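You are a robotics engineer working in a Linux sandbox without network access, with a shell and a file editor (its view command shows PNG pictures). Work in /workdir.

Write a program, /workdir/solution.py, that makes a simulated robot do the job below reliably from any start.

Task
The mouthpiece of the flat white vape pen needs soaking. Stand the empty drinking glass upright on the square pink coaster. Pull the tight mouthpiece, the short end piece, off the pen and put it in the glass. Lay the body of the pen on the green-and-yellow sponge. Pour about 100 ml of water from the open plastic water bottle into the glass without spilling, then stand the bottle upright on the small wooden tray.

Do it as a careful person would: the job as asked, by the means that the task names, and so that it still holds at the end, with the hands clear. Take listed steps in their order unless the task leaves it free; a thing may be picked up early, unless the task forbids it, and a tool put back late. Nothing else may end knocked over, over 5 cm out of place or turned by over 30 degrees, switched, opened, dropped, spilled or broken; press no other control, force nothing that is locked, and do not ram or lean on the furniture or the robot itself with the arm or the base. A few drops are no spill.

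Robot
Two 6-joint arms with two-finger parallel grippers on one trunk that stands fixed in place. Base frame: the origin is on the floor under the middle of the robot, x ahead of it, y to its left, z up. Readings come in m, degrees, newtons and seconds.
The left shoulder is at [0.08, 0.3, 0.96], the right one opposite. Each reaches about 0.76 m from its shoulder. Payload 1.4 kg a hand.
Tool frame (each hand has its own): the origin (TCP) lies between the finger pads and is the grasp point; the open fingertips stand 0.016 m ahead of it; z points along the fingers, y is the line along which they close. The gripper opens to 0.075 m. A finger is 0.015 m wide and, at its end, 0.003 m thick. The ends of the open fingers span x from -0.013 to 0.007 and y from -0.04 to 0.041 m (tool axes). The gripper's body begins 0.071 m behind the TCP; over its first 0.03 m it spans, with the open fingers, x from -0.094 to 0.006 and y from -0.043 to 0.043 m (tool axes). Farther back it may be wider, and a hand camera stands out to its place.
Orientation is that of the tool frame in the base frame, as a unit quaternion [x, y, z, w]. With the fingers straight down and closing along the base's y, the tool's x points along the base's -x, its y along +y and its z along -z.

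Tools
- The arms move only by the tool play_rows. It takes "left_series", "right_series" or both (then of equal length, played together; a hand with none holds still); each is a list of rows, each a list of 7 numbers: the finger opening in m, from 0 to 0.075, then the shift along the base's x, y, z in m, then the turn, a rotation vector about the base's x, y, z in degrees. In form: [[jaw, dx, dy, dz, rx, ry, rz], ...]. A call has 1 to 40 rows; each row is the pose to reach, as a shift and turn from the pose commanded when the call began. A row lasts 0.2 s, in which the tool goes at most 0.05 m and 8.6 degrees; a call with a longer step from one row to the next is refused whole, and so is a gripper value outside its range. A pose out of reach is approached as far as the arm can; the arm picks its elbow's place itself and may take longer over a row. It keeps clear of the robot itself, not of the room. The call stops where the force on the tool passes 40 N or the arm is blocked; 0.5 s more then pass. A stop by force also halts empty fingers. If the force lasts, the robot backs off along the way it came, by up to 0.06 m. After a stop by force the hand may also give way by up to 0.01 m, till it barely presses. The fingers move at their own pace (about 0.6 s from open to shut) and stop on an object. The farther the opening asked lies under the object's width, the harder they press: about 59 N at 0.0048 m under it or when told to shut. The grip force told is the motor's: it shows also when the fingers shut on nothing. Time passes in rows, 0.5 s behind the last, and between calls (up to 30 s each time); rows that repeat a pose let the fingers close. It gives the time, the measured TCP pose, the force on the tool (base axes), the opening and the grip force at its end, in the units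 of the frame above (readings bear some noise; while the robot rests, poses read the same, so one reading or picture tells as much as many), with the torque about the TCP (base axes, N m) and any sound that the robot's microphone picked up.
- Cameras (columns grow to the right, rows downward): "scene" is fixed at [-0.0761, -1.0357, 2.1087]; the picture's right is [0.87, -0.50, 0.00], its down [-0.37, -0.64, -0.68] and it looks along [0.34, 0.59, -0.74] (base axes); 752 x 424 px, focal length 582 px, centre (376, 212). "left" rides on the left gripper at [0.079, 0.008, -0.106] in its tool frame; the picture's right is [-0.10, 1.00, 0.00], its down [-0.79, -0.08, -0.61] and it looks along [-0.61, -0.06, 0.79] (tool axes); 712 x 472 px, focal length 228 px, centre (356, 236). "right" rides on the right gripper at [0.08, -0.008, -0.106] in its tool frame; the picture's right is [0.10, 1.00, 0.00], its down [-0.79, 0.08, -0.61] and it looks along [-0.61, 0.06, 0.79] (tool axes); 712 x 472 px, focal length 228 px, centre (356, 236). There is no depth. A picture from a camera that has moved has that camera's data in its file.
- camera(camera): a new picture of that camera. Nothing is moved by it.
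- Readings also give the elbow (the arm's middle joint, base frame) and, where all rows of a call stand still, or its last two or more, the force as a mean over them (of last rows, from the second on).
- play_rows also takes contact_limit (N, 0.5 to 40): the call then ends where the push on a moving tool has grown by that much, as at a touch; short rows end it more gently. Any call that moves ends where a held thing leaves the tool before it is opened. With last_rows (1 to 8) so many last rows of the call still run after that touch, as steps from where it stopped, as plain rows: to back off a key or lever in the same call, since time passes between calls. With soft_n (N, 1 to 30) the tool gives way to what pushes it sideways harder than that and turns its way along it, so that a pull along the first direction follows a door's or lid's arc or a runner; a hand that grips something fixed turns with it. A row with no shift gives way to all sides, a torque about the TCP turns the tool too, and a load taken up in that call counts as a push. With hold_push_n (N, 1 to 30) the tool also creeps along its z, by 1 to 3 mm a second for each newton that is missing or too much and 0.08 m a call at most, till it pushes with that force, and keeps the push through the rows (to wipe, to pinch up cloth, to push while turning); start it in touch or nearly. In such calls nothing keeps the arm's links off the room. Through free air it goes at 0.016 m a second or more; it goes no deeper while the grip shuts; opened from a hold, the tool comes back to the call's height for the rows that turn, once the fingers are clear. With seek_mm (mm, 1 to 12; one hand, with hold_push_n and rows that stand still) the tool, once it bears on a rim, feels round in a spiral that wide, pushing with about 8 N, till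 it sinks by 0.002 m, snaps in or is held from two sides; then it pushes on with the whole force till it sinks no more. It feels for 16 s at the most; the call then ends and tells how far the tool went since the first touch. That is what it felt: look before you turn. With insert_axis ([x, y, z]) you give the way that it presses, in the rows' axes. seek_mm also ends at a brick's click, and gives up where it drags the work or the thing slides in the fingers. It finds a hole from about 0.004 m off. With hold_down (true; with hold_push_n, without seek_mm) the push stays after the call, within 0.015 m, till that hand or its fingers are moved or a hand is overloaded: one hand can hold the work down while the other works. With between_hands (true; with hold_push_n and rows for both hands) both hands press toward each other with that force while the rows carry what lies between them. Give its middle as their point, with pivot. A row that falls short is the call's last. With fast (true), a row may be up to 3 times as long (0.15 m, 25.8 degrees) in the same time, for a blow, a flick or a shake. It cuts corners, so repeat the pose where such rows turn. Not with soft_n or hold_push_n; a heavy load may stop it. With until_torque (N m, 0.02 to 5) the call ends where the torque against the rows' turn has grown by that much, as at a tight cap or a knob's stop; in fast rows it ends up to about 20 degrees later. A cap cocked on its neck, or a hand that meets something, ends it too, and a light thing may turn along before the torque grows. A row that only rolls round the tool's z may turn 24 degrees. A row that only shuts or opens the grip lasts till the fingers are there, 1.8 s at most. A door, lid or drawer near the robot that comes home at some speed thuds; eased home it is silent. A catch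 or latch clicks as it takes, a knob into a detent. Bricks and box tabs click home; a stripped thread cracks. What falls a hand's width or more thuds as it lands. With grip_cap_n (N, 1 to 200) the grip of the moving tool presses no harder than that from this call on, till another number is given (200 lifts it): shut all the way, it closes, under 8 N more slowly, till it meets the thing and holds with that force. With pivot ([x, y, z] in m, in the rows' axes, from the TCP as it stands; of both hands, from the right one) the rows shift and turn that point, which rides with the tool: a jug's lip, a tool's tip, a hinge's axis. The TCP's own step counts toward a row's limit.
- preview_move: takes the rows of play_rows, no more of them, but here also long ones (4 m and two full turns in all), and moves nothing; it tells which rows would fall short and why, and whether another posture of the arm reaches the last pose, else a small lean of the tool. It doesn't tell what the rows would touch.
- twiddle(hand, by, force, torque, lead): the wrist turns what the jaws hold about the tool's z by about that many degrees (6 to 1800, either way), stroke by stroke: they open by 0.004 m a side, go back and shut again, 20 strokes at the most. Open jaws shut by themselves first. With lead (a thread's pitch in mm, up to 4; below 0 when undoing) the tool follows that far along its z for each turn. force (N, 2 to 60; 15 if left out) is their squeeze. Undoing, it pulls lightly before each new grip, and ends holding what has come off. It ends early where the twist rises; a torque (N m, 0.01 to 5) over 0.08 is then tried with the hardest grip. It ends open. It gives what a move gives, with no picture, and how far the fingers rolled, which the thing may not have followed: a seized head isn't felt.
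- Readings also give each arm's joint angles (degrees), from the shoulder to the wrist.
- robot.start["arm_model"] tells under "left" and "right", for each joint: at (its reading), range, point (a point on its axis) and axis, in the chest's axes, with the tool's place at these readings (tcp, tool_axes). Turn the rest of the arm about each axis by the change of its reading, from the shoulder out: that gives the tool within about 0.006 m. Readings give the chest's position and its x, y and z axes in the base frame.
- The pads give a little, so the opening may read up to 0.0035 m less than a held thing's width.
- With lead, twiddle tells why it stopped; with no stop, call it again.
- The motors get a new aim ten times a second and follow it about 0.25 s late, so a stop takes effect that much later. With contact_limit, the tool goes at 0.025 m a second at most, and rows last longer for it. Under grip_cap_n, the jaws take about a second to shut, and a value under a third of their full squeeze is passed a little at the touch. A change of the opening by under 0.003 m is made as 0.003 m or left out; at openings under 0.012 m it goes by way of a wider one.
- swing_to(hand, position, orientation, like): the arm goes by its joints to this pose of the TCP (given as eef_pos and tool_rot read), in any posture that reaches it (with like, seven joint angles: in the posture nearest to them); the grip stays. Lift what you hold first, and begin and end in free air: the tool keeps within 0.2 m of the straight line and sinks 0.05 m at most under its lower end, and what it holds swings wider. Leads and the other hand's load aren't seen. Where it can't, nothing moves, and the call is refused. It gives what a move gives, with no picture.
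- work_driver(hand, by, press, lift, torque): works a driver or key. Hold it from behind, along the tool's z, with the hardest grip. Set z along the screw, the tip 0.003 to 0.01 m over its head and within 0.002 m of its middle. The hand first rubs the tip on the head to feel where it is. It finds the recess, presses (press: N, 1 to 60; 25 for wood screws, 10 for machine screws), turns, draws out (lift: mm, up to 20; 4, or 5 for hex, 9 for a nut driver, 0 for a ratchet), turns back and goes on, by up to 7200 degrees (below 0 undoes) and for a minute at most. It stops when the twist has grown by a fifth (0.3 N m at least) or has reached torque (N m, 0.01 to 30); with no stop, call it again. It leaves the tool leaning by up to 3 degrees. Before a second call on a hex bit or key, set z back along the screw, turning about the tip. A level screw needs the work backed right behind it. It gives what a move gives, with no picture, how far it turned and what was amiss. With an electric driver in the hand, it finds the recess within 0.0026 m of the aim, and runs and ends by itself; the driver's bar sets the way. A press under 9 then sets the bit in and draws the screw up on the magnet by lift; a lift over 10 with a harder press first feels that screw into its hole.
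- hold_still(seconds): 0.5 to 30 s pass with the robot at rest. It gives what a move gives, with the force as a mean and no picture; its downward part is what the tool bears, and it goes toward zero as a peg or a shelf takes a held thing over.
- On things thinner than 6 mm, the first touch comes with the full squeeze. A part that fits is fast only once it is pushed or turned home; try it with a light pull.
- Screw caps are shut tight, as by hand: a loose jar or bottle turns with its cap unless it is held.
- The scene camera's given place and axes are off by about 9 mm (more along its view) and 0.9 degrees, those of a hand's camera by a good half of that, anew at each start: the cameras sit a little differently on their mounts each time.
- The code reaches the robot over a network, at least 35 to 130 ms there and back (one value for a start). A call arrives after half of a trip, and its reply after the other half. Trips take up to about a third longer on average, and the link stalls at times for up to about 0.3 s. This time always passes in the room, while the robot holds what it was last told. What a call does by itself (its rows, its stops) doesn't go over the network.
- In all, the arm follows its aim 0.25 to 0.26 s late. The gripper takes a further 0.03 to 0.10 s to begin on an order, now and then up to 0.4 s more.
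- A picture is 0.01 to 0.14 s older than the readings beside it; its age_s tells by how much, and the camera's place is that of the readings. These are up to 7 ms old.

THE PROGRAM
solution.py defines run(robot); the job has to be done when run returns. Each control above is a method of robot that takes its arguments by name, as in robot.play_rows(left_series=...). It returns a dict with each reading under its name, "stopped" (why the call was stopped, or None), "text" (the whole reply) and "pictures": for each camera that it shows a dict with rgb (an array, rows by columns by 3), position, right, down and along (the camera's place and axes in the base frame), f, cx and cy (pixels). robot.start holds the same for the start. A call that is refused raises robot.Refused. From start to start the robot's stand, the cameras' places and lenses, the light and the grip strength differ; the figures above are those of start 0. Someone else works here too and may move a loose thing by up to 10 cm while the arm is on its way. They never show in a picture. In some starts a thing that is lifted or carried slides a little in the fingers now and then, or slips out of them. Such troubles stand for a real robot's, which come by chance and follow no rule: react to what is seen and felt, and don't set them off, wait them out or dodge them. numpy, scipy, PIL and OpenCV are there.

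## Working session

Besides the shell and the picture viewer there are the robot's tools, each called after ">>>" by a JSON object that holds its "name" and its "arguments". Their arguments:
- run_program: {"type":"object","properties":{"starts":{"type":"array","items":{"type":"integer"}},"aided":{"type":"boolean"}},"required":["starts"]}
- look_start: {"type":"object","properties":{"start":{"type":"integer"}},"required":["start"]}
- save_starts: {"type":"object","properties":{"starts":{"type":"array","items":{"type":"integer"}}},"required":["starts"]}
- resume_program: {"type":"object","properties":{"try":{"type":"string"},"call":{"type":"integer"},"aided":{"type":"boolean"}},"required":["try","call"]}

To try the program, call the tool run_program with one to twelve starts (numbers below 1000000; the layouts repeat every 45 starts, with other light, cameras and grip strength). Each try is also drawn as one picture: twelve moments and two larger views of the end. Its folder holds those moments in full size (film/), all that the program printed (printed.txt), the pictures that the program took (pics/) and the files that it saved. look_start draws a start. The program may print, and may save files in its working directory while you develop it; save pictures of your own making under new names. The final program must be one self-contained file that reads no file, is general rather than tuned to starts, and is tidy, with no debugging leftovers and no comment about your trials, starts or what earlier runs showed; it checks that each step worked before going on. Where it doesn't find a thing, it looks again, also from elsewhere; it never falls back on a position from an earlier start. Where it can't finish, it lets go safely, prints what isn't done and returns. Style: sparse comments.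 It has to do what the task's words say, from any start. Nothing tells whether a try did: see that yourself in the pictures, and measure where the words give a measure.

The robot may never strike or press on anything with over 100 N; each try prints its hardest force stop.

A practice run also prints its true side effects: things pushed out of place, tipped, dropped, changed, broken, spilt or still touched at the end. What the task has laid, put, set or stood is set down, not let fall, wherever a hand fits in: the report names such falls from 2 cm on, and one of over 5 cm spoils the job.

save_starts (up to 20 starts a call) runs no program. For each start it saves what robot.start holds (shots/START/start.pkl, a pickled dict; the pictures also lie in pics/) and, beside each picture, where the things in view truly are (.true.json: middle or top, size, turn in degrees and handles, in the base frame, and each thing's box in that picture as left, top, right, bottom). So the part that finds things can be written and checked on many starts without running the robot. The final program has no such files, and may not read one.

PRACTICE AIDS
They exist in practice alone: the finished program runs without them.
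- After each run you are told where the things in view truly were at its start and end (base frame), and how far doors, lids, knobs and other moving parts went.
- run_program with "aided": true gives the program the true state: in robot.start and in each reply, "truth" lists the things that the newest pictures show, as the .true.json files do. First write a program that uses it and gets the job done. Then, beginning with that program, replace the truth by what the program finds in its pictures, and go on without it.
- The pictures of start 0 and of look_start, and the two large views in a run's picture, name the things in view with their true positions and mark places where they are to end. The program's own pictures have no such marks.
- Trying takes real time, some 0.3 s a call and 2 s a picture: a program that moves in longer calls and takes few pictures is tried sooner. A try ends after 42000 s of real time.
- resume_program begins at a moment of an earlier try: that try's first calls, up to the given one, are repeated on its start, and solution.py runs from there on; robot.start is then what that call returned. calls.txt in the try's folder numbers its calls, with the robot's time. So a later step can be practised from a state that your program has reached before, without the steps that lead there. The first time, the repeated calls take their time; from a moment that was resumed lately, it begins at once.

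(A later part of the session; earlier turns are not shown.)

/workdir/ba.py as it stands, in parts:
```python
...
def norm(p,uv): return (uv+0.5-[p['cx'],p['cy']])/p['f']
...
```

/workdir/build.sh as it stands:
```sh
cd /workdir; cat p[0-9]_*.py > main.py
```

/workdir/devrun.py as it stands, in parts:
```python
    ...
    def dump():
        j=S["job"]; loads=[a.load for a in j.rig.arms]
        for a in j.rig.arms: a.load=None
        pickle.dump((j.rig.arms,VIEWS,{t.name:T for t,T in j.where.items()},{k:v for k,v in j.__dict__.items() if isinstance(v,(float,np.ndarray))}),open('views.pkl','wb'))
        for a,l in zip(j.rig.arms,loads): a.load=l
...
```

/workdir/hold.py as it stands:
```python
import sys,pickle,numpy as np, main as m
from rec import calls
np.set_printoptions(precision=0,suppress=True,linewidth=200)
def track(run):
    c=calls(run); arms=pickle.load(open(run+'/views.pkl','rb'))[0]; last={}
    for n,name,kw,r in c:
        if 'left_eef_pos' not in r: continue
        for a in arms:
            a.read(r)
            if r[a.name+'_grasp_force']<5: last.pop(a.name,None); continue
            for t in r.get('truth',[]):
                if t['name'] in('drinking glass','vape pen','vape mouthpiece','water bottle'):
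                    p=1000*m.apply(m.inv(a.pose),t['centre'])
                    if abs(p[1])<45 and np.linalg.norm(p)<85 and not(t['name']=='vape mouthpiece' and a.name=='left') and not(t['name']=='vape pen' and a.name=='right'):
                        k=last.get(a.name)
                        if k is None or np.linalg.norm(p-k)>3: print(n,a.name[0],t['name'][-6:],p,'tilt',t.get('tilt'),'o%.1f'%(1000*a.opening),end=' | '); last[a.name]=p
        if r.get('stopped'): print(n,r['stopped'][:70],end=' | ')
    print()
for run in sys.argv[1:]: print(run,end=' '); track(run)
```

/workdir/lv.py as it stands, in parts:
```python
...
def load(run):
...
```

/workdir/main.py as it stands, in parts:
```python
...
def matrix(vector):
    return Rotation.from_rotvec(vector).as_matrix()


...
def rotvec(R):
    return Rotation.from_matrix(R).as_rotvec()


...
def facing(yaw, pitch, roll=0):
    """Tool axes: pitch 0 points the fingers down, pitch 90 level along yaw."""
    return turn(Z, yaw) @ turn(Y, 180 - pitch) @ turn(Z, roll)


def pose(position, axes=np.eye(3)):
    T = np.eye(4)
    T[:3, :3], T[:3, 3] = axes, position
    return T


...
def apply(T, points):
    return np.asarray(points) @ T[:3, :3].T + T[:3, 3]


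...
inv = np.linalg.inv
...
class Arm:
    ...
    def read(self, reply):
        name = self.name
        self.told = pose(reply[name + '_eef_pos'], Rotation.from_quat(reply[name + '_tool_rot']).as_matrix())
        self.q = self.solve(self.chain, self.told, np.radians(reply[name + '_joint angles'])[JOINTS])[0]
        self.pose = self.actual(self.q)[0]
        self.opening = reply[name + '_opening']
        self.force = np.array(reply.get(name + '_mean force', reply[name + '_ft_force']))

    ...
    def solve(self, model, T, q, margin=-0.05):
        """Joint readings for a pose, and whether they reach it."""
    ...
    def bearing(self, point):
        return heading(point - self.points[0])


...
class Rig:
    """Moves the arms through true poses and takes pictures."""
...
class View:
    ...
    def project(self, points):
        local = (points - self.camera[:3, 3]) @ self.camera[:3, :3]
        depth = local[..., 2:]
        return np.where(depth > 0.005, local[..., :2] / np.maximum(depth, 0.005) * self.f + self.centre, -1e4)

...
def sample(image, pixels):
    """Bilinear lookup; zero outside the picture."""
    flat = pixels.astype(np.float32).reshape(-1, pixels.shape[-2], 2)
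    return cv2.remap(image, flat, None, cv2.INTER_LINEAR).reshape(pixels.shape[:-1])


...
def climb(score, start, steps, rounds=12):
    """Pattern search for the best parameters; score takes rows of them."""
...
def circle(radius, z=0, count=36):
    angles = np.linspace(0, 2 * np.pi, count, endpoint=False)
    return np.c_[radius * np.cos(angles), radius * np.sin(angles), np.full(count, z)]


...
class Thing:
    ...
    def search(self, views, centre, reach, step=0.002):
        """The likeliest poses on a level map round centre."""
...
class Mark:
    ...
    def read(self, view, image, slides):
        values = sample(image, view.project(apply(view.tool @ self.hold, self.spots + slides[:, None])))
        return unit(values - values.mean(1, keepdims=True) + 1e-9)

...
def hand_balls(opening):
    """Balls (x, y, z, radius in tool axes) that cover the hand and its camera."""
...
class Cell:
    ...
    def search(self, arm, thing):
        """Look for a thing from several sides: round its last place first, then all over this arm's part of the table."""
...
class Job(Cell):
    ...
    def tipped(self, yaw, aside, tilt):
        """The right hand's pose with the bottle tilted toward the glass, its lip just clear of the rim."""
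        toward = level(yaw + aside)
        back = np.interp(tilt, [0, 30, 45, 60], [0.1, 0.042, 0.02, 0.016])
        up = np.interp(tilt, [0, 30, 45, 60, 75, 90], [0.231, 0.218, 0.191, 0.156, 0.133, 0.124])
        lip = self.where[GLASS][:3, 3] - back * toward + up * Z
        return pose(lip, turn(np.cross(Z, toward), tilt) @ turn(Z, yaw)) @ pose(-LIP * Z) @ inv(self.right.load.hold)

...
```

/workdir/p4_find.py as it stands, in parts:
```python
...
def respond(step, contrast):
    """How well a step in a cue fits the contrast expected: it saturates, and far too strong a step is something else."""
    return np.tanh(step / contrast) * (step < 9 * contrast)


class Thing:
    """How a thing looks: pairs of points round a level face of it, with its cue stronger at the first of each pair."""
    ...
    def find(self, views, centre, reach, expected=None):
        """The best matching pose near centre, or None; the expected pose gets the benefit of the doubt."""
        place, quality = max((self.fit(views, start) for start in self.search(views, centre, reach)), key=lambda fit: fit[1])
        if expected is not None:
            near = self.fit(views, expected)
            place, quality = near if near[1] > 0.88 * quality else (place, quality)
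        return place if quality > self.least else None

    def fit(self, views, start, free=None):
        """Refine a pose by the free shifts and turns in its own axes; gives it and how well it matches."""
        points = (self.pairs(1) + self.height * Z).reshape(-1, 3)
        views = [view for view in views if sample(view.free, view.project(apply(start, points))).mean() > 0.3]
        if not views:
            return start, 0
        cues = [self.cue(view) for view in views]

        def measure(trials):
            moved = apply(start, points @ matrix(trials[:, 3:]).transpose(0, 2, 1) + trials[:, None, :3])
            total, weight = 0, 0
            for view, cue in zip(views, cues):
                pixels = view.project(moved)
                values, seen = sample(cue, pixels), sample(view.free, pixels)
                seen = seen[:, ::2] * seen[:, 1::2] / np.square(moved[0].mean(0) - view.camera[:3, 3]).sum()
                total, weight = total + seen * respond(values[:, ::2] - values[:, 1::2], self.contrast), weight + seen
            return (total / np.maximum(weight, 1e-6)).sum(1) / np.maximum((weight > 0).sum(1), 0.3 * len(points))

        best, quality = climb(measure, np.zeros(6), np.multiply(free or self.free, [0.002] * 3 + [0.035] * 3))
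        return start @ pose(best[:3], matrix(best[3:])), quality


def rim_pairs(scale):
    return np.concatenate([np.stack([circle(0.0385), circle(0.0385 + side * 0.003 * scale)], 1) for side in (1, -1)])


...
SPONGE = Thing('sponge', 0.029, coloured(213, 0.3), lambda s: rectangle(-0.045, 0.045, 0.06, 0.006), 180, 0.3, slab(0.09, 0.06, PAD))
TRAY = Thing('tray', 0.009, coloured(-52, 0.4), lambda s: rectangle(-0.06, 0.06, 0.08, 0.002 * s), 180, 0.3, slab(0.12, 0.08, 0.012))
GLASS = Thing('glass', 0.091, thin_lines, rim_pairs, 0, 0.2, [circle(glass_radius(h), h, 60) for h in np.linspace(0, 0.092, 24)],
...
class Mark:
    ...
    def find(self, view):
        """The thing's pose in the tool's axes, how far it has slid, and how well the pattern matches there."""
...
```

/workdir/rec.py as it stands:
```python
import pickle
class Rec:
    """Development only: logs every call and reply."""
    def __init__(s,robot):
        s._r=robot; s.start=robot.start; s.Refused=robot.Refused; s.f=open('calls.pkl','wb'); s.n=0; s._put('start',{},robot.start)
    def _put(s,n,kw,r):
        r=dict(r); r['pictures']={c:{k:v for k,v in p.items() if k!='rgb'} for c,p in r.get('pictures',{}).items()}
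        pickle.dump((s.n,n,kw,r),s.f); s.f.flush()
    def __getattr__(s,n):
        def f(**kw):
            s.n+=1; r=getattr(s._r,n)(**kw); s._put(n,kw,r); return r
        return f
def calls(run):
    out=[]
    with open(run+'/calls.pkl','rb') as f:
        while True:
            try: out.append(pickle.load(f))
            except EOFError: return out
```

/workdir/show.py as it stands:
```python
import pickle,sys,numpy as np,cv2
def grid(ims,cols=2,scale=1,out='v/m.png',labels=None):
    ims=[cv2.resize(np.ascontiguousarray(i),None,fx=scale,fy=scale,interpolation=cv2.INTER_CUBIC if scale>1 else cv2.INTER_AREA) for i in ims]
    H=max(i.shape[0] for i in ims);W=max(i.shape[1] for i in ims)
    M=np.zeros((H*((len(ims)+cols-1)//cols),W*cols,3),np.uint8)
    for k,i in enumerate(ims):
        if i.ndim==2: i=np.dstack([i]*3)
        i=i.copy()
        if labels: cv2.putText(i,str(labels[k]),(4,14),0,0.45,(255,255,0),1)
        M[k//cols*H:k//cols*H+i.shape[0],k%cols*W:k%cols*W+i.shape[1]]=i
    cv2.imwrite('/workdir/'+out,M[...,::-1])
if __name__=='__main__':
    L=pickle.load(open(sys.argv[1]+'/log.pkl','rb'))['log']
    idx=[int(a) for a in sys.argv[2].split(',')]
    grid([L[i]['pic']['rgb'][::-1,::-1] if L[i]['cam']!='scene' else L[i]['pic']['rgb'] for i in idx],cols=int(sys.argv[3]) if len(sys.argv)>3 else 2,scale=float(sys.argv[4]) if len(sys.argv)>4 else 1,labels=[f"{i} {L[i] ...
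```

```bash
cd /workdir
cat > solution.py <<'E'
import sys; sys.path.insert(0,'/workdir')
import main as m, numpy as np, pickle
def run(robot):
    rig=m.Rig(robot); rng=np.random.default_rng(0); out=[]
    while len(out)<700:
        arm=rig.arms[len(out)%2]
        p=np.array([rng.uniform(.18,.42),arm.side*rng.uniform(-.15,.6),rng.uniform(.77,1.02)])
        T=m.pose(p,m.facing(arm.bearing(p)+rng.uniform(-60,60),rng.uniform(0,80),rng.choice([0,0,0,rng.uniform(-60,60)])))
        q,ok=arm.solve(arm.chain,T,arm.home,margin=0.03)
        if not ok: continue
        B=m.hand_balls(.075); c=m.apply(T,B[:,:3])
        if (c[:,0]-B[:,3]).min()>.2: continue
        row=[.075,*(p-arm.command[:3,3]).tolist(),*np.degrees(m.rotvec(T[:3,:3]@arm.command[:3,:3].T)).tolist()]
        try: t=robot.preview_move(**{arm.name+'_series':[row]})['text']
        except robot.Refused as e: t='REF '+str(e)
        out.append((arm.name,T,q,t))
    pickle.dump((rig.arms,out),open('probe.pkl','wb'))
E
python - <<'E'
import cv2,glob
fs=sorted(glob.glob('/workdir/runs/022_start24/pics/*left.png')); print(fs[-4:])
E
cat lv.py
```

```text
['/workdir/runs/022_start24/pics/234_left.png', '/workdir/runs/022_start24/pics/237_left.png', '/workdir/runs/022_start24/pics/260_left.png', '/workdir/runs/022_start24/pics/266_left.png']
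"""load the views of a dev run"""
import main as m, pickle, glob, cv2, numpy as np, sys
np.set_printoptions(precision=2,suppress=True,linewidth=170)
from show import grid
def load(run):
    arms,V,where,extra=pickle.load(open(run+'/views.pkl','rb'))
    files=[f for f in sorted(glob.glob(run+'/pics/*.png'),key=lambda f:int(f.split('/')[-1].split('_')[0])) if '/000_' not in f and 'scene' not in f]
    out={}
    for v,f in zip(V,files):
        class A: pass
        arm=v.arm; keep=arm.q,arm.opening; arm.q,arm.opening=v.q,v.opening
        w=m.View(arm,dict(rgb=cv2.imread(f)[...,::-1].copy(),f=v.f,cx=v.centre[0]+.5,cy=v.centre[1]+.5)); arm.q,arm.opening=keep
        w.camera,w.tool,w.n=v.camera,v.tool,v.n; out[v.n]=w
    return arms,out,where,extra
if __name__=='__main__':
    arms,V,where,extra=load(sys.argv[1]); print(list(V)[20:])
    idx=[int(a) for a in sys.argv[2].split(',')]; idx=[list(V)[i] if i<0 else i for i in idx]
    grid([V[i].rgb[::-1,::-1] for i in idx],cols=int(sys.argv[3]),scale=float(sys.argv[4]),labels=[f'{i} {V[i].arm.name}' for i in idx])
```

>>> {"name": "run_program", "arguments": {"starts": [3], "aided": true}}

```text
start 3: the program ran to its end; ended at 39 s after 700 calls; force stops 0; side effects: none; picture: runs/023_start3/film.png
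truly, at the start (base frame, m): drinking glass middle [0.48, -0.22, 0.796], turned -90.0 degrees; coaster middle [0.61, -0.1, 0.752], turned -90.0 degrees; vape pen middle [0.459, 0.282, 0.756], turned 68.0 degrees; vape mouthpiece middle [0.509, 0.262, 0.756], turned 68.0 degrees; sponge middle [0.45, -0.09, 0.766]; water bottle middle [0.62, -0.26, 0.856], turned -90.0 degrees; wooden tray middle [0.48, -0.35, 0.756], turned 0.0 degrees; end of the coiled cable middle [0.396, 0.368, 0.756], turned -79.0 degrees; studio headphones middle [0.482, 0.095, 0.792], turned -66.0 degrees; headphone cable middle [0.393, 0.3, 0.655]; B5 piano key middle [0.655, 0.306, 0.792], turned to -0.0 degrees (shut 0.0, open 3.0); A5 piano key middle [0.656, 0.331, 0.792], turned to -0.0 degrees (shut 0.0, open 3.0); G5 piano key middle [0.657, 0.357, 0.792], turned to -0.0 degrees (shut 0.0, open 3.0); C6 piano key middle [0.664, 0.285, 0.792], turned to -0.0 degrees (shut 0.0, open 3.0); F5 piano key middle [0.657, 0.382, 0.792], turned to -0.0 degrees (shut 0.0, open 3.0); chequered mouse pad middle [0.534, 0.522, 0.751], turned -91.0 degrees
truly, at the end (base frame, m): drinking glass middle [0.48, -0.22, 0.796], turned -90.0 degrees; coaster middle [0.61, -0.1, 0.752], turned -90.0 degrees; vape pen middle [0.459, 0.282, 0.756], turned 68.0 degrees; vape mouthpiece middle [0.509, 0.262, 0.756], turned 68.0 degrees; sponge middle [0.45, -0.09, 0.766]; water bottle middle [0.62, -0.26, 0.856], turned -90.0 degrees; wooden tray middle [0.48, -0.35, 0.756], turned 0.0 degrees; end of the coiled cable middle [0.396, 0.368, 0.756], turned -79.0 degrees; studio headphones middle [0.482, 0.095, 0.792], turned -66.0 degrees; headphone cable middle [0.393, 0.3, 0.655]; B5 piano key middle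 [0.655, 0.306, 0.792], turned to -0.0 degrees (shut 0.0, open 3.0); A5 piano key middle [0.656, 0.331, 0.792], turned to -0.0 degrees (shut 0.0, open 3.0); G5 piano key middle [0.657, 0.357, 0.792], turned to -0.0 degrees (shut 0.0, open 3.0); C6 piano key middle [0.664, 0.285, 0.792], turned to -0.0 degrees (shut 0.0, open 3.0); F5 piano key middle [0.657, 0.382, 0.792], turned to -0.0 degrees (shut 0.0, open 3.0); chequered mouse pad middle [0.534, 0.522, 0.751], turned -91.0 degrees
truly, parts that move: B5 piano key turns from 0 (shut) to 3 (open) degrees: -0 at the start, -0 to -0 on the way, -0 at the end; A5 piano key turns from 0 (shut) to 3 (open) degrees: -0 at the start, -0 to -0 on the way, -0 at the end; G5 piano key turns from 0 (shut) to 3 (open) degrees: -0 at the start, -0 to -0 on the way, -0 at the end; C6 piano key turns from 0 (shut) to 3 (open) degrees: -0 at the start, -0 to -0 on the way, -0 at the end; F5 piano key turns from 0 (shut) to 3 (open) degrees: -0 at the start, -0 to -0 on the way, -0 at the end
```

```bash
cd /workdir && cat > t47.py <<'E'
import pickle,numpy as np,main as m,collections,re
np.set_printoptions(precision=3,suppress=True,linewidth=200)
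arms,out=pickle.load(open('runs/023_start3/probe.pkl','rb'))
print(collections.Counter(re.sub(r'[-\d.]+','#',t)[:170] for *_,t in out).most_common(8))
print(arms[0].points)
bad=np.array(["robot's body" in t for *_,t in out]); ok=np.array(['short' not in t for *_,t in out]); print(bad.sum(),ok.sum())
E
python t47.py; python lv.py runs/022_start24 230,236 2 1 >/dev/null
```

```text
[('every row is in reach', 578), ("right hand would fall short: row # (row #: the arm would meet the robot's body; short by # m and # degrees; no clear posture reaches the last pose from here; it does with", 37), ("left hand would fall short: row # (row #: the arm would meet the robot's body; short by # m and # degrees; no clear posture reaches the last pose from here; it does with ", 37), ("left hand would fall short: row # (row #: the arm would meet the robot's body; short by # m and # degrees; no clear posture reaches the last pose from here)", 24), ("right hand would fall short: row # (row #: the arm would meet the robot's body; short by # m and # degrees; no clear posture reaches the last pose from here)", 17), ("right hand would fall short: row # (row #: the arm would meet the robot's body; short by # m and # degrees; another posture of the arm reaches the last pose)", 5), ("left hand would fall short: row # (row #: the arm would meet the robot's body; short by # m and # degrees; another posture of the arm reaches the last pose)", 2)]
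[[0.06  0.3   0.919]
 [0.08  0.3   0.96 ]
 [0.198 0.3   1.196]
 [0.442 0.301 1.131]
 [0.482 0.302 1.057]
 [0.443 0.301 1.022]]
122 578
```

View /workdir/v/m.png

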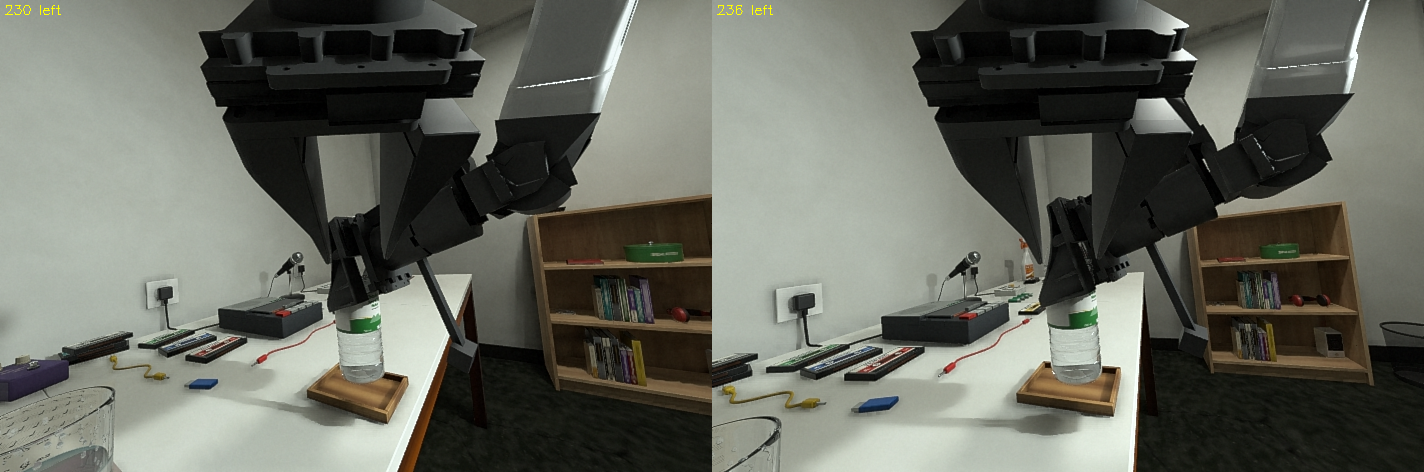

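```bash
cd /workdir && cat >> t47.py <<'E'
from scipy.optimize import differential_evolution
B=m.hand_balls(.075)[-14:]
C=np.array([m.apply(T,B[:,:3]) for _,T,_,_ in out]); C[...,1]=abs(C[...,1]); R=B[:,3]
def clear(p):
    x0,z0,y0,cx,r,z1=p
    d=C-[x0,y0,z0]; box=np.linalg.norm(np.maximum(d,0),axis=-1)+np.minimum(d.max(-1),0)
    e=np.stack([np.hypot(C[...,0]-cx,C[...,1]-.3)-r,C[...,2]-z1],-1); cyl=np.linalg.norm(np.maximum(e,0),axis=-1)+np.minimum(e.max(-1),0)
    return (np.minimum(box,cyl)-R).min(1)
def cost(p):
    c=clear(p); return np.sum(np.minimum(np.maximum(np.where(bad,c,-c)+.003,0),.03))
r=differential_evolution(cost,[(.05,.25),(.8,1),(.3,.7),(0,.12),(.01,.12),(.9,1.1)],seed=0,maxiter=80,popsize=12)
c=clear(r.x); print(r.x,r.fun); print('bad',np.sort(c[bad])[::-1][:25]); print('ok',np.sort(c[~bad])[:25])
for k in np.argsort(-np.where(bad,c,-9))[:8]: print(out[k][0],out[k][1][:3,3],np.degrees(out[k][2]).round(),c[k].round(3),out[k][3][70:130])
E
python t47.py | tail -12
```

```text
122 578
[0.165 0.849 0.475 0.062 0.062 0.981] 0.5644949495920444
bad [0.083 0.067 0.049 0.041 0.029 0.024 0.02  0.018 0.017 0.017 0.016 0.016 0.015 0.01  0.01  0.007 0.007 0.007 0.006 0.006 0.005 0.002 0.002 0.002 0.002]
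ok [-0.024 -0.013 -0.011 -0.008 -0.007 -0.006 -0.006 -0.005 -0.002 -0.002 -0.001 -0.001 -0.001  0.     0.     0.001  0.001  0.001  0.002  0.002  0.002  0.002  0.003  0.003  0.003]
left [ 0.19  -0.041  0.871] [ 69.  21. 104.  42.  82. -30.] 0.083 's body; short by 0.03 m and 7.0 degrees; no clear posture r
right [0.186 0.14  0.855] [73. 54. 53. 69. 91. 14.] 0.067 t's body; short by 0.043 m and 5.0 degrees; no clear posture
right [ 0.19  -0.115  0.866] [ 49. -23. 151.  25.  71. -42.] 0.049 t's body; short by 0.022 m and 8.0 degrees; no clear posture
right [ 0.195 -0.42   0.827] [-29.  -7. 148.  38.  89. -68.] 0.041 t's body; short by 0.007 m and 1.0 degrees; no clear posture
right [ 0.198 -0.33   0.956] [-12. -38. 135.  65.  92.   6.] 0.029 t's body; short by 0.004 m and 0.0 degrees; another posture 
right [0.287 0.097 0.788] [ 56.  47. 141. -84.  77.  -3.] 0.024 t's body; short by 0.009 m and 2.0 degrees; no clear posture
left [0.209 0.154 0.826] [ 43. -12. 153.  19.  83. -18.] 0.02 's body; short by 0.014 m and 3.0 degrees; no clear posture 
left [0.187 0.252 0.82 ] [ 24. -27. 162.  34. 105.  55.] 0.018 's body; short by 0.02 m and 3.0 degrees; no clear posture r
```

```bash
cd /workdir && cat > t48.py <<'E'
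import glob,re,numpy as np,pickle,main as m
from rec import calls
np.set_printoptions(precision=1,suppress=True,linewidth=200)
for run in sorted(glob.glob('runs/019*')+glob.glob('runs/020*')+glob.glob('runs/022*')):
    try: L=open(run+'/log.txt').read().splitlines(); c=calls(run)
    except Exception: continue
    ks=[k for k,l in enumerate(L) if 'grip r (0.075,)' in l and 'o56' in L[k-1] or 'grip r (0.075,)' in l and 'o57' in L[k-1] or 'grip r (0.075,)' in l and 'o55' in L[k-1]]
    if not ks: continue
    k=ks[-1]; n=int(L[k][1:L[k].index(']')])
    tr={}
    for nn,name,kw,r in c:
        for t in r.get('truth',[]):
            if t['name'] in('water bottle','wooden tray') and n-7<=nn<=n+1: tr.setdefault(nn,{})[t['name'][-4:]]=1000*np.array(t['centre'])
    print(run[5:],[re.search(r'off (\[.*?\]) (\S+)',l).group(1,2) for l in L[k-5:k] if 'move r' in l][-4:])
    print('     ',[l for l in L if 'find tray 20' in l][0][18:45],{a-n:b.get('ttle') for a,b in tr.items() if 'ttle' in b})
E
python t48.py | cut -c1-330
```

```text
019_start14 [('[0.5 2.3 1.6]', '0.4'), ('[-0.3 -0.6  0.8]', '0.2'), ('[ 4.4 -0.1  9.3]', '2.1'), ('[ 0.2  0.8 -0.6]', '0.1')]
      (480 -300 748 h0) [0.46, 0. {-7: array([ 478., -302.,  884.]), -6: array([ 477., -299.,  864.]), -5: array([ 478., -301.,  863.]), -4: array([ 478., -299.,  863.]), -3: array([ 477., -299.,  862.]), -2: array([ 482., -300.,  861.]), -1: array([ 482., -300.,  861.]), 0: array([ 484., -300.,  860.]), 1: array([ 484., -300., 
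019_start6 [('[ 1.2 -0.1  3.6]', '0.8'), ('[ 0.1 -0.1  1.1]', '0.2'), ('[2.1 0.8 5.6]', '1.2'), ('[-0.1 -0.3 -0.7]', '0.0')]
      (477 -299 751 h-0) [0.52, 0 {-7: array([ 479., -300.,  890.]), -6: array([ 479., -300.,  890.]), -5: array([ 479., -300.,  890.]), -4: array([ 478., -301.,  870.]), -3: array([ 477., -299.,  867.]), -2: array([ 479., -300.,  861.]), -1: array([ 479., -300.,  861.]), 0: array([ 484., -299.,  860.]), 1: array([ 484., -299., 
020_start10 [('[-0.9 -0.9 -2.8]', '0.7'), ('[ 0.2  0.4 -0.7]', '0.3'), ('[1.1 0.4 4.6]', '0.5'), ('[-0.7  0.5 -1.5]', '0.2')]
      (477 -302 751 h-0) [0.49, 0 {-7: array([ 619., -211.,  857.]), -6: array([ 619., -211.,  857.]), -5: array([ 618., -211.,  857.]), -4: array([ 619., -212.,  858.]), -3: array([ 620., -211.,  860.]), -2: array([ 622., -212.,  857.]), -1: array([ 622., -212.,  857.]), 0: array([ 622., -212.,  856.]), 1: array([ 622., -212., 
020_start15 [('[-2.6  0.5 -2.5]', '0.5'), ('[-0.1  0.3 -0.1]', '0.3'), ('[ 2.8 -0.4  6.7]', '1.4'), ('[-0.8  0.  -0.7]', '0.2')]
      (476 -350 751 h-0) [0.51, 0 {-7: array([ 475., -348.,  887.]), -6: array([ 475., -348.,  887.]), -5: array([ 475., -348.,  887.]), -4: array([ 472., -348.,  861.]), -3: array([ 474., -347.,  864.]), -2: array([ 477., -349.,  861.]), -1: array([ 477., -349.,  861.]), 0: array([ 476., -349.,  860.]), 1: array([ 476., -349., 
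020_start16 [('[ 0.1 -1.   0.8]', '0.3'), ('[1.4 0.5 3.3]', '0.6'), ('[ 2.7 -1.3  6.6]', '1.4'), ('[-0.4 -0.3 -1.2]', '0.3')]
      (524 -398 751 h0) [0.45, 0. {-7: array([ 520., -397.,  889.]), -6: array([ 520., -397.,  889.]), -5: array([ 521., -397.,  870.]), -4: array([ 521., -397.,  869.]), -3: array([ 522., -398.,  861.]), -2: array([ 523., -398.,  861.]), -1: array([ 523., -398.,  861.]), 0: array([ 522., -398.,  860.]), 1: array([ 522., -398., 
020_start17 [('[1.7 1.  1.1]', '0.3'), ('[1.8 0.  2. ]', '0.6'), ('[ 4.8 -0.3  7.9]', '1.8'), ('[-0.1  0.7 -0.6]', '0.1')]
      (527 -349 749 h1) [0.48, 0. {-7: array([ 526., -347.,  890.]), -6: array([ 525., -348.,  868.]), -5: array([ 527., -347.,  867.]), -4: array([ 526., -348.,  864.]), -3: array([ 526., -348.,  864.]), -2: array([ 529., -349.,  861.]), -1: array([ 529., -349.,  861.]), 0: array([ 528., -349.,  860.]), 1: array([ 528., -349., 
020_start18 [('[0.8 0.7 1.5]', '0.3'), ('[-0.1 -0.7  0.5]', '0.1'), ('[3.1 0.6 8.1]', '1.6'), ('[ 0.1  0.6 -0.7]', '0.2')]
      (477 -300 752 h0) [0.46, 0. {-7: array([ 472., -299.,  890.]), -6: array([ 472., -299.,  890.]), -5: array([ 472., -299.,  890.]), -4: array([ 471., -300.,  864.]), -3: array([ 470., -300.,  863.]), -2: array([ 473., -300.,  861.]), -1: array([ 474., -300.,  861.]), 0: array([ 474., -300.,  860.]), 1: array([ 474., -300., 
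020_start8 [('[0.7 1.6 0.8]', '0.3'), ('[ 0.7 -0.9  1.4]', '0.2'), ('[2.  0.1 4.3]', '0.7'), ('[-0.5  0.2 -0.8]', '0.2')]
      (525 -400 749 h0) [0.51, 0. {-7: array([ 526., -400.,  889.]), -6: array([ 527., -399.,  868.]), -5: array([ 527., -400.,  869.]), -4: array([ 527., -399.,  867.]), -3: array([ 527., -400.,  868.]), -2: array([ 528., -401.,  861.]), -1: array([ 528., -401.,  861.]), 0: array([ 528., -401.,  860.]), 1: array([ 528., -401., 
020_start9 [('[-2.3  1.3 -2.5]', '0.7'), ('[-0.3  0.6 -1.4]', '0.3'), ('[ 1.9 -1.7  5.1]', '1.0'), ('[-0.3 -0.5 -1. ]', '0.3')]
      (525 -349 750 h1) [0.48, 0. {-7: array([ 522., -349.,  887.]), -6: array([ 522., -349.,  887.]), -5: array([ 522., -349.,  887.]), -4: array([ 520., -349.,  863.]), -3: array([ 522., -349.,  864.]), -2: array([ 525., -350.,  861.]), -1: array([ 525., -350.,  861.]), 0: array([ 523., -350.,  860.]), 1: array([ 523., -350., 
022_start10 [('[-0.4 -1.7 -2.2]', '0.6'), ('[ 0.3 -0.1  1.2]', '0.2'), ('[ 2.2 -0.7  4.6]', '1.0'), ('[ 0.1  0.3 -0.4]', '0.2')]
      (477 -301 751 h-0) [0.5, 0. {-7: array([ 481., -300.,  891.]), -6: array([ 481., -299.,  891.]), -5: array([ 479., -299.,  867.]), -4: array([ 478., -300.,  864.]), -3: array([ 479., -300.,  867.]), -2: array([ 480., -301.,  861.]), -1: array([ 481., -301.,  861.]), 0: array([ 482., -301.,  860.]), 1: array([ 482., -301., 
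022_start2 [('[2.5 0.1 4.5]', '1.1'), ('[ 2.3 -1.   4.7]', '1.2'), ('[ 5.7  0.  14.3]', '2.9'), ('[ 0.  -0.1 -0.7]', '0.1')]
      (480 -300 746 h-0) [0.43, 0 {-7: array([ 473., -301.,  878.]), -6: array([ 474., -301.,  861.]), -5: array([ 475., -301.,  861.]), -4: array([ 475., -301.,  861.]), -3: array([ 475., -301.,  861.]), -2: array([ 479., -301.,  861.]), -1: array([ 479., -301.,  861.]), 0: array([ 477., -300.,  860.]), 1: array([ 477., -300., 
022_start24 [('[-0.8 -0.8  0.9]', '0.4'), ('[ 4.2 -0.5 10.7]', '2.1'), ('[-0.2 -0.8 -0.9]', '0.5')]
      (525 -397 751 h0) [0.42, 0. {-7: array([ 514., -383.,  887.]), -6: array([ 514., -383.,  887.]), -5: array([ 514., -383.,  887.]), -4: array([ 514., -383.,  887.]), -3: array([ 514., -384.,  869.]), -2: array([ 519., -384.,  868.]), -1: array([ 519., -385.,  868.]), 0: array([ 518., -391.,  867.]), 1: array([ 587., -488., 
022_start25 [('[ 2.3 -1.7  4.8]', '1.2'), ('[0.2 1.2 0.4]', '0.2'), ('[ 1.8 -0.6  4.7]', '0.7'), ('[-0.7 -1.2 -0.8]', '0.3')]
      (524 -349 749 h0) [0.51, 0. {-7: array([ 523., -349.,  892.]), -6: array([ 523., -349.,  892.]), -5: array([ 522., -348.,  869.]), -4: array([ 522., -350.,  871.]), -3: array([ 520., -349.,  867.]), -2: array([ 522., -349.,  861.]), -1: array([ 521., -350.,  861.]), 0: array([ 523., -349.,  860.]), 1: array([ 523., -349., 
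```

```bash
cd /workdir && python - <<'E'
import re
s=open('p4_find.py').read()
old=s[s.index("    def fit(self, views, start, free=None):\n        \"\"\"Refine"):s.index("def rim_pairs")]
new='''    def seen(self, view, place):
        """The pairs where a camera sees the thing's edges, in the thing's axes."""
        return self.pairs(1) + self.height * Z

    def fit(self, views, start, free=None):
        """Refine a pose by the free shifts and turns in its own axes; gives it and how well it matches."""
        sights = [(view, self.seen(view, start).reshape(-1, 3)) for view in views]
        sights = [(view, points, self.cue(view)) for view, points in sights
                  if sample(view.free, view.project(apply(start, points))).mean() > 0.3]
        if not sights:
            return start, 0

        def measure(trials):
            turns, total, weight = matrix(trials[:, 3:]).transpose(0, 2, 1), 0, 0
            for view, points, cue in sights:
                moved = apply(start, points @ turns + trials[:, None, :3])
                pixels = view.project(moved)
                values, seen = sample(cue, pixels), sample(view.free, pixels)
                seen = seen[:, ::2] * seen[:, 1::2] / np.square(moved[0].mean(0) - view.camera[:3, 3]).sum()
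                total, weight = total + seen * respond(values[:, ::2] - values[:, 1::2], self.contrast), weight + seen
            return (total / np.maximum(weight, 1e-6)).sum(1) / np.maximum((weight > 0).sum(1), 0.6 * len(self.contrast))

        best, quality = climb(measure, np.zeros(6), np.multiply(free or self.free, [0.002] * 3 + [0.035] * 3))
        return start @ pose(best[:3], matrix(best[3:])), quality


class Box(Thing):
    """Of one colour all over, so its outline runs along the foot of the near sides and the top of the far ones."""

    def seen(self, view, place):
        pairs = self.pairs(1)
        far = ((pairs[:, 1] - pairs[:, 0]) * (apply(inv(place), view.camera[:3, 3]) - pairs[:, 0])).sum(1) < 0
        return pairs + self.bulk[:, 2].max() * far[:, None, None] * Z


'''
s=s.replace(old,new).replace("TRAY = Thing('tray', 0.009,","TRAY = Box('tray', 0.008,")
open('p4_find.py','w').write(s)
E
sh build.sh; cat > t49.py <<'E'
import glob,re,sys,numpy as np,main as m
from lv import load
from rec import calls
np.set_printoptions(precision=1,suppress=True,linewidth=200)
for run in sorted(glob.glob('runs/019*')+glob.glob('runs/020*')+glob.glob('runs/022*')):
    try: arms,V,where,extra=load(run)
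    except Exception as e: continue
    L=open(run+'/log.txt').read(); tr=None
    for nn,name,kw,r in calls(run)[:40]:
        for t in r.get('truth',[]):
            if t['name']=='wooden tray': tr=np.array(t['centre'])
    tab=extra['table']; S=list(V.values())[:20]
    def e(p): return None if p is None else (1000*(p[:2,3]-tr[:2])).round(1)
    p=m.TRAY.find(S,[.58,0,tab],[.25,.55]); o=[e(p),round(m.TRAY.fit(S,p)[1],2)]
    for n in map(int,re.findall(r'\[(\d+)\] find tray 1 ',L)):
        if n in V: f=m.TRAY.find([V[n]],p[:3,3],[.12,.12],p); o+=[n,e(f),f is not None and round(m.TRAY.fit([V[n]],f)[1],2)]
    print(run[5:],'%.0f'%(1000*tab),*o)
    del V,S
E
python t49.py
```

```text
019_start14 748 [2.4 0. ] 0.56 226 [ 3.5 -6.6] 0.43
019_start2 747 [0.7 0.6] 0.49 268 [-0.3 -4.1] 0.44
019_start6 751 [-1.4  0.4] 0.53 274 [-2.8 -0.7] 0.37
019_start8 747 [-1.7 -0.7] 0.53
020_start15 751 [-1.4  0.5] 0.47 232 [-2.5 -1.7] 0.35
020_start16 751 [-3.4  2. ] 0.45 226 [-3.9  2. ] 0.35
020_start17 749 [0.8 1.2] 0.42 239 [-1.4 -1.5] 0.34
020_start18 752 [-0.3 -0.3] 0.46 241 [-1.2 -3.2] 0.34
020_start19 750 [-1.9  0.6] 0.51
020_start8 749 [-2.1 -0.6] 0.52 231 [-2.7 -1.2] 0.4
020_start9 750 [-1.   0.7] 0.45 230 [-4.9 -3.2] 0.37
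022_start10 751 [-1.5 -0.9] 0.5 251 [-3.9 -6.3] 0.44
022_start11 750 [-1.8  0. ] 0.57
022_start2 746 [ 2.  -0.7] 0.47 221 [ 1.3 -6.4] 0.48
022_start24 751 [-1.9  3.5] 0.37 230 [-2.9  5.3] 0.33 236 [0.5 7.1] 0.33
022_start25 749 [-2.4  1.4] 0.43 248 [-5.4  0.7] 0.33
022_start26 751 [-1.4  1.5] 0.48 237 [-0.7  3.5] 0.35
```

```bash
cd /workdir && cat > t50.py <<'E'
import sys,numpy as np,main as m,cv2
from lv import load
from show import grid
ims=[]
for run,tr,ns in (('runs/022_start24',[.53,-.4],[230]),('runs/022_start10',[.48,-.3],[251])):
    arms,V,where,extra=load(run); T=m.pose([*tr,.75]); S=list(V.values())[:20]
    S=[v for v in S if m.sample(v.free,v.project(m.apply(T,m.TRAY.bulk))).mean()>.9]
    S.sort(key=lambda v:np.linalg.norm(v.camera[:3,3]-T[:3,3])); print([(v.n,v.arm.name,round(np.linalg.norm(v.camera[:3,3]-T[:3,3]),2),round(m.TRAY.fit([v],T)[1],2),(1000*(m.TRAY.fit([v],T)[0]-T)[:2,3]).round(1)) for v in S])
    for v in S[:2]+[V[n] for n in ns]:
        c=v.project(T[None,:3,3])[0]; k=3; M=np.array([[-k,0,200+k*c[0]],[0,-k,150+k*c[1]]])
        a=cv2.warpAffine(v.rgb,M,(400,300),flags=cv2.INTER_CUBIC); b=cv2.warpAffine(np.uint8(255*np.dstack([m.TRAY.cue(v)]*3)),M,(400,300))
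        P=v.project(m.apply(T,m.TRAY.seen(v,T)))@M[:,:2].T+M[:,2]
        for p in P: cv2.circle(b,tuple(p[0].astype(int)),1,(0,255,0),-1); cv2.circle(b,tuple(p[1].astype(int)),1,(255,0,0),-1)
        ims.append(np.vstack([a,b]))
grid(ims,cols=6,scale=.75)
E
python t50.py
```

```text
[(20, 'right', np.float64(0.36), np.float64(0.54), array([-1.7,  1.3])), (5, 'right', np.float64(0.44), np.float64(0.49), array([-1. ,  4.4])), (23, 'right', np.float64(0.49), np.float64(0.44), array([-1.2,  3.9])), (22, 'left', np.float64(0.59), np.float64(0.36), array([-0.7,  9.8])), (13, 'left', np.float64(0.82), np.float64(0.21), array([-0.2,  6.5]))]
[(2, 'right', np.float64(0.29), np.float64(0.61), array([-0.7, -1.6])), (29, 'right', np.float64(0.37), np.float64(0.65), array([-0.9, -1.1])), (20, 'right', np.float64(0.37), np.float64(0.6), array([-1.3, -0.4])), (14, 'right', np.float64(0.39), np.float64(0.6), array([-2. , -1.2])), (5, 'right', np.float64(0.41), np.float64(0.57), array([-0.6, -0.8])), (26, 'right', np.float64(0.46), np.float64(0.59), array([-1.9, -0.8])), (23, 'right', np.float64(0.47), np.float64(0.52), array([-0.8, -0.8])), (11, 'right', np.float64(0.49), np.float64(0.42), array([-2.2,  0.7])), (22, 'left', np.float64(0.52), np.float64(0.4), array([-1.8,  2.5])), (28, 'left', np.float64(0.71), np.float64(0.21), array([ 0.1, -3.8])), (13, 'left', np.float64(0.73), np.float64(0.22), array([ 0. , -0.7])), (4, 'left', np.float64(0.74), np.float64(0.3), array([-1.7,  2.6])), (10, 'left', np.float64(0.82), np.float64(0.3), array([-1.6,  4.2]))]
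```

View /workdir/v/m.png

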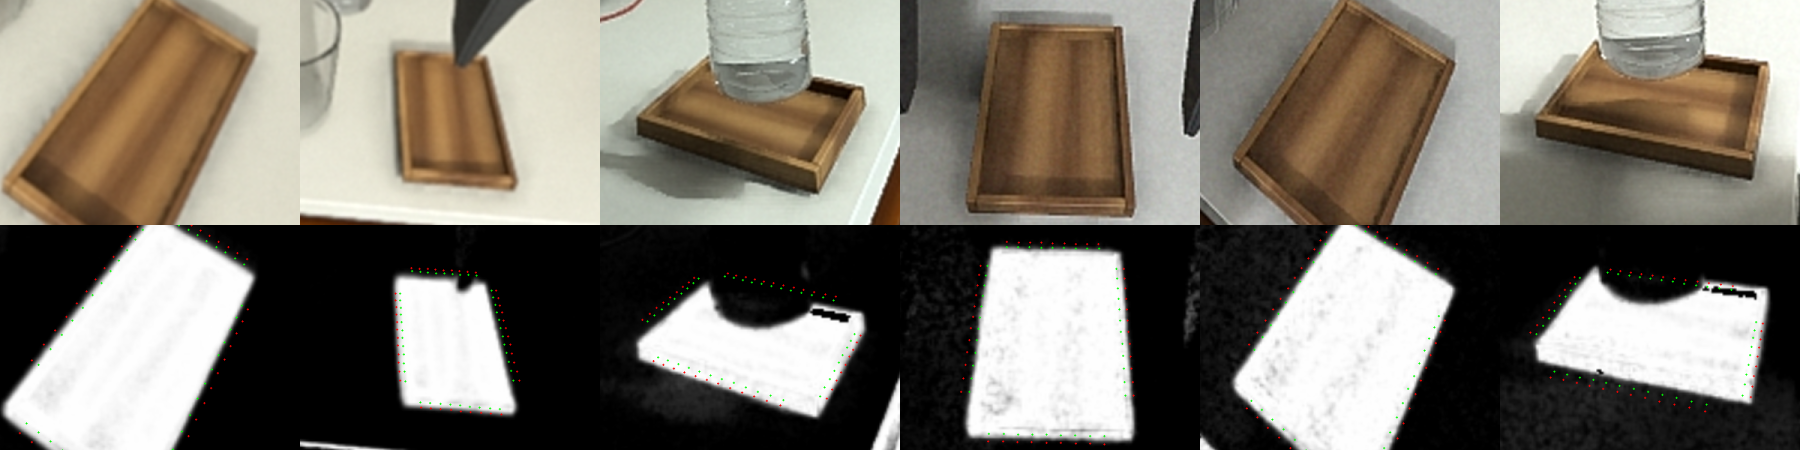

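```bash
cd /workdir && for r in 24 2 25 26 10; do grep -E "find bottle|glance bottle|grip r \(0, 26" runs/022_start$r/log.txt | head -6 | cut -c1-110; echo; done; python hold.py runs/022_start24 runs/022_start2 | tr '|' '\n' | grep bottle | head -12; python lv.py runs/022_start24 120,122,128 3 0.8 | cut -c1-200
```

```text
[29] find bottle 20 (664 -310 751 h0) [0.26, 0.15, 0.11]
[122] find bottle 1 (677 -311 751 h0) [0.3, 0.3, 0.14, 0.13]
[122] glance bottle 13 [ 677. -311.  752.]
[124] find bottle 1 (678 -311 752 h1) [0.4, 0.4, 0.38, 0.36]
[124] glance bottle 0 [ 677. -311.  752.]
[127] grip r (0, 26) o56.2 [ 682. -310.  842.] F [-4.  1.  2.]

[29] find bottle 20 (632 -220 746 h0) [0.21, 0.14, 0.1]
[110] find bottle 1 (606 -216 746 h0) [0.18, 0.07, 0.05, 0.01]
[110] glance bottle 11 [ 630. -209.  756.]
[112] find bottle 1 (628 -207 756 h11) [0.33, 0.26, 0.25, 0.16]
[112] glance bottle 4 [ 626. -207.  755.]
[116] grip r (0, 26) o55.5 [ 631. -207.  845.] F [-4. -0.  1.]

[29] find bottle 20 (668 -259 749 h0) [0.36, 0.15, 0.13]
[119] find bottle 1 (672 -261 749 h0) [0.25, 0.25, 0.14, -0.01]
[119] glance bottle 4 [ 671. -260.  748.]
[121] find bottle 1 (674 -261 748 h5) [0.38, 0.37, 0.37, 0.35]
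[121] glance bottle 1 [ 672. -261.  747.]
[125] grip r (0, 26) o56.1 [ 677. -260.  837.] F [-5.  0.  2.]

[29] find bottle 20 (620 -210 751 h0) [0.3, 0.15, 0.13]
[117] find bottle 1 (627 -210 751 h0) [0.24, 0.24, 0.1, 0.08]
[117] glance bottle 8 [ 629. -209.  752.]
[119] find bottle 1 (628 -210 752 h10) [0.39, 0.38, 0.37, 0.37]
[119] glance bottle 2 [ 627. -209.  751.]
[122] grip r (0, 26) o54.7 [ 632. -206.  839.] F [-4. -1.  2.]

[29] find bottle 20 (621 -213 751 h0) [0.39, 0.13, 0.12]
[118] find bottle 1 (615 -214 751 h0) [0.29, 0.28, 0.1, 0.02]
[118] glance bottle 1 [ 620. -212.  753.]
[120] find bottle 1 (620 -213 753 h11) [0.44, 0.42, 0.38, 0.36]
[120] glance bottle 2 [ 619. -213.  752.]
[123] grip r (0, 26) o55.6 [ 625. -213.  844.] F [-3. -0.  1.]

 127 r bottle [-11.   0. -16.] tilt 0 o56.2 
 129 r bottle [ -7.   0. -16.] tilt 2 o56.2 
 151 r bottle [ -6.  -2. -17.] tilt 50 o56.2 
 184 r bottle [ -3.  -1. -15.] tilt 81 o56.2 
 188 r bottle [ -6.  -1. -16.] tilt 82 o56.2 
 195 r bottle [ -3.  -1. -15.] tilt 82 o56.2 
 208 r bottle [ -7.  -1. -16.] tilt 72 o56.2 
 215 r bottle [-10.   1. -14.] tilt 0 o56.2 
 227 r bottle [ -7.   0. -16.] tilt 0 o56.2 
 116 r bottle [ -8.  -1. -15.] tilt 0 o55.5 
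 118 r bottle [ -4.  -1. -15.] tilt 2 o55.2 
 127 r bottle [ -7.   1. -15.] tilt 1 o55.2 
[32, 34, 38, 40, 42, 44, 46, 48, 50, 52, 53, 63, 66, 68, 94, 96, 104, 105, 108, 110, 118, 122, 124, 128, 130, 131, 133, 135, 137, 139, 141, 143, 145, 146, 147, 149, 150, 152, 153, 155, 156, 158, 159, Traceback (most recent call last):
  File "/workdir/lv.py", line 18, in <module>
    grid([V[i].rgb[::-1,::-1] for i in idx],cols=int(sys.argv[3]),scale=float(sys.argv[4]),labels=[f'{i} {V[i].arm.name}' for i in idx])
          ~^^^
KeyError: 120
```

```bash
cd /workdir && cat > t51.py <<'E'
import pickle,numpy as np,main as m
np.set_printoptions(precision=0,suppress=True,linewidth=200)
arms,out=pickle.load(open('runs/023_start3/probe.pkl','rb'))
bad=np.array(["robot's body" in t for *_,t in out]); B=m.hand_balls(.075)
C=np.array([m.apply(T,B[:,:3]) for _,T,_,_ in out]); x,y,z=np.moveaxis(C,-1,0)
for x0,z0,r in((.17,.86,.065),(.17,.86,.08),(.16,.87,.08),(.17,.87,.09)):
    c=1000*(np.minimum(np.maximum(x-x0,z-z0),np.hypot(x-.06,abs(y)-.3)-r)-B[:,3]).min(1)
    print(x0,z0,r,'bad',np.sort(c[bad])[::-1][:14],'ok below 0/20:',(c[~bad]<0).sum(),(c[~bad]<20).sum())
for T in (m.pose([.309,.293,.79],m.facing(-22,38)),m.pose([.28,-.387,.893],m.facing(-10,72)),m.pose([.43-.105,-.4+.03,.885],m.facing(-15,72)),m.pose([.43,-.4,.846],m.facing(-15,72))):
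    x,y,z=m.apply(T,B[:,:3]).T; print(1000*(np.minimum(np.maximum(x-.17,z-.86),np.hypot(x-.06,abs(y)-.3)-.08)-B[:,3]).min())
E
python t51.py
```

```text
0.17 0.86 0.065 bad [ 11.   6.   6.   1.  -2.  -4.  -6.  -8.  -8.  -9.  -9. -10. -10. -11.] ok below 0/20: 84 205
0.17 0.86 0.08 bad [ 11.   1.  -6.  -8.  -8.  -8.  -9.  -9. -10. -10. -11. -12. -12. -13.] ok below 0/20: 109 225
0.16 0.87 0.08 bad [21. 11. -2. -2. -3. -3. -3. -4. -5. -6. -6. -7. -7. -8.] ok below 0/20: 102 216
0.17 0.87 0.09 bad [ 11.   1. -11. -11. -12. -12. -13. -13. -13. -14. -14. -15. -15. -16.] ok below 0/20: 142 260
-1.958594096408979
-46.99518921306394
-22.213028064301277
50.60094210827141
```

```bash
cd /workdir && sed -i 's/for x0,z0,r in((.17,.86,.065),(.17,.86,.08),(.16,.87,.08),(.17,.87,.09)):/for x0,z0,r in((.17,.86,.05),(.17,.86,.04),(.17,.86,.03),(.17,.86,.0)):/' t51.py && python t51.py | head -4
```

```text
0.17 0.86 0.05 bad [21. 13. 11.  6.  6.  1.  1.  1. -6. -7. -8. -8. -9. -9.] ok below 0/20: 71 186
0.17 0.86 0.04 bad [31. 23. 16. 11. 10.  6.  3.  1.  1.  1.  0. -0. -2. -5.] ok below 0/20: 62 180
0.17 0.86 0.03 bad [41. 33. 26. 13. 11. 11. 10. 10. 10.  8.  6.  5.  3.  1.] ok below 0/20: 59 169
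0.17 0.86 0.0 bad [63. 47. 44. 43. 41. 40. 38. 38. 33. 20. 19. 16. 16. 15.] ok below 0/20: 53 154
```

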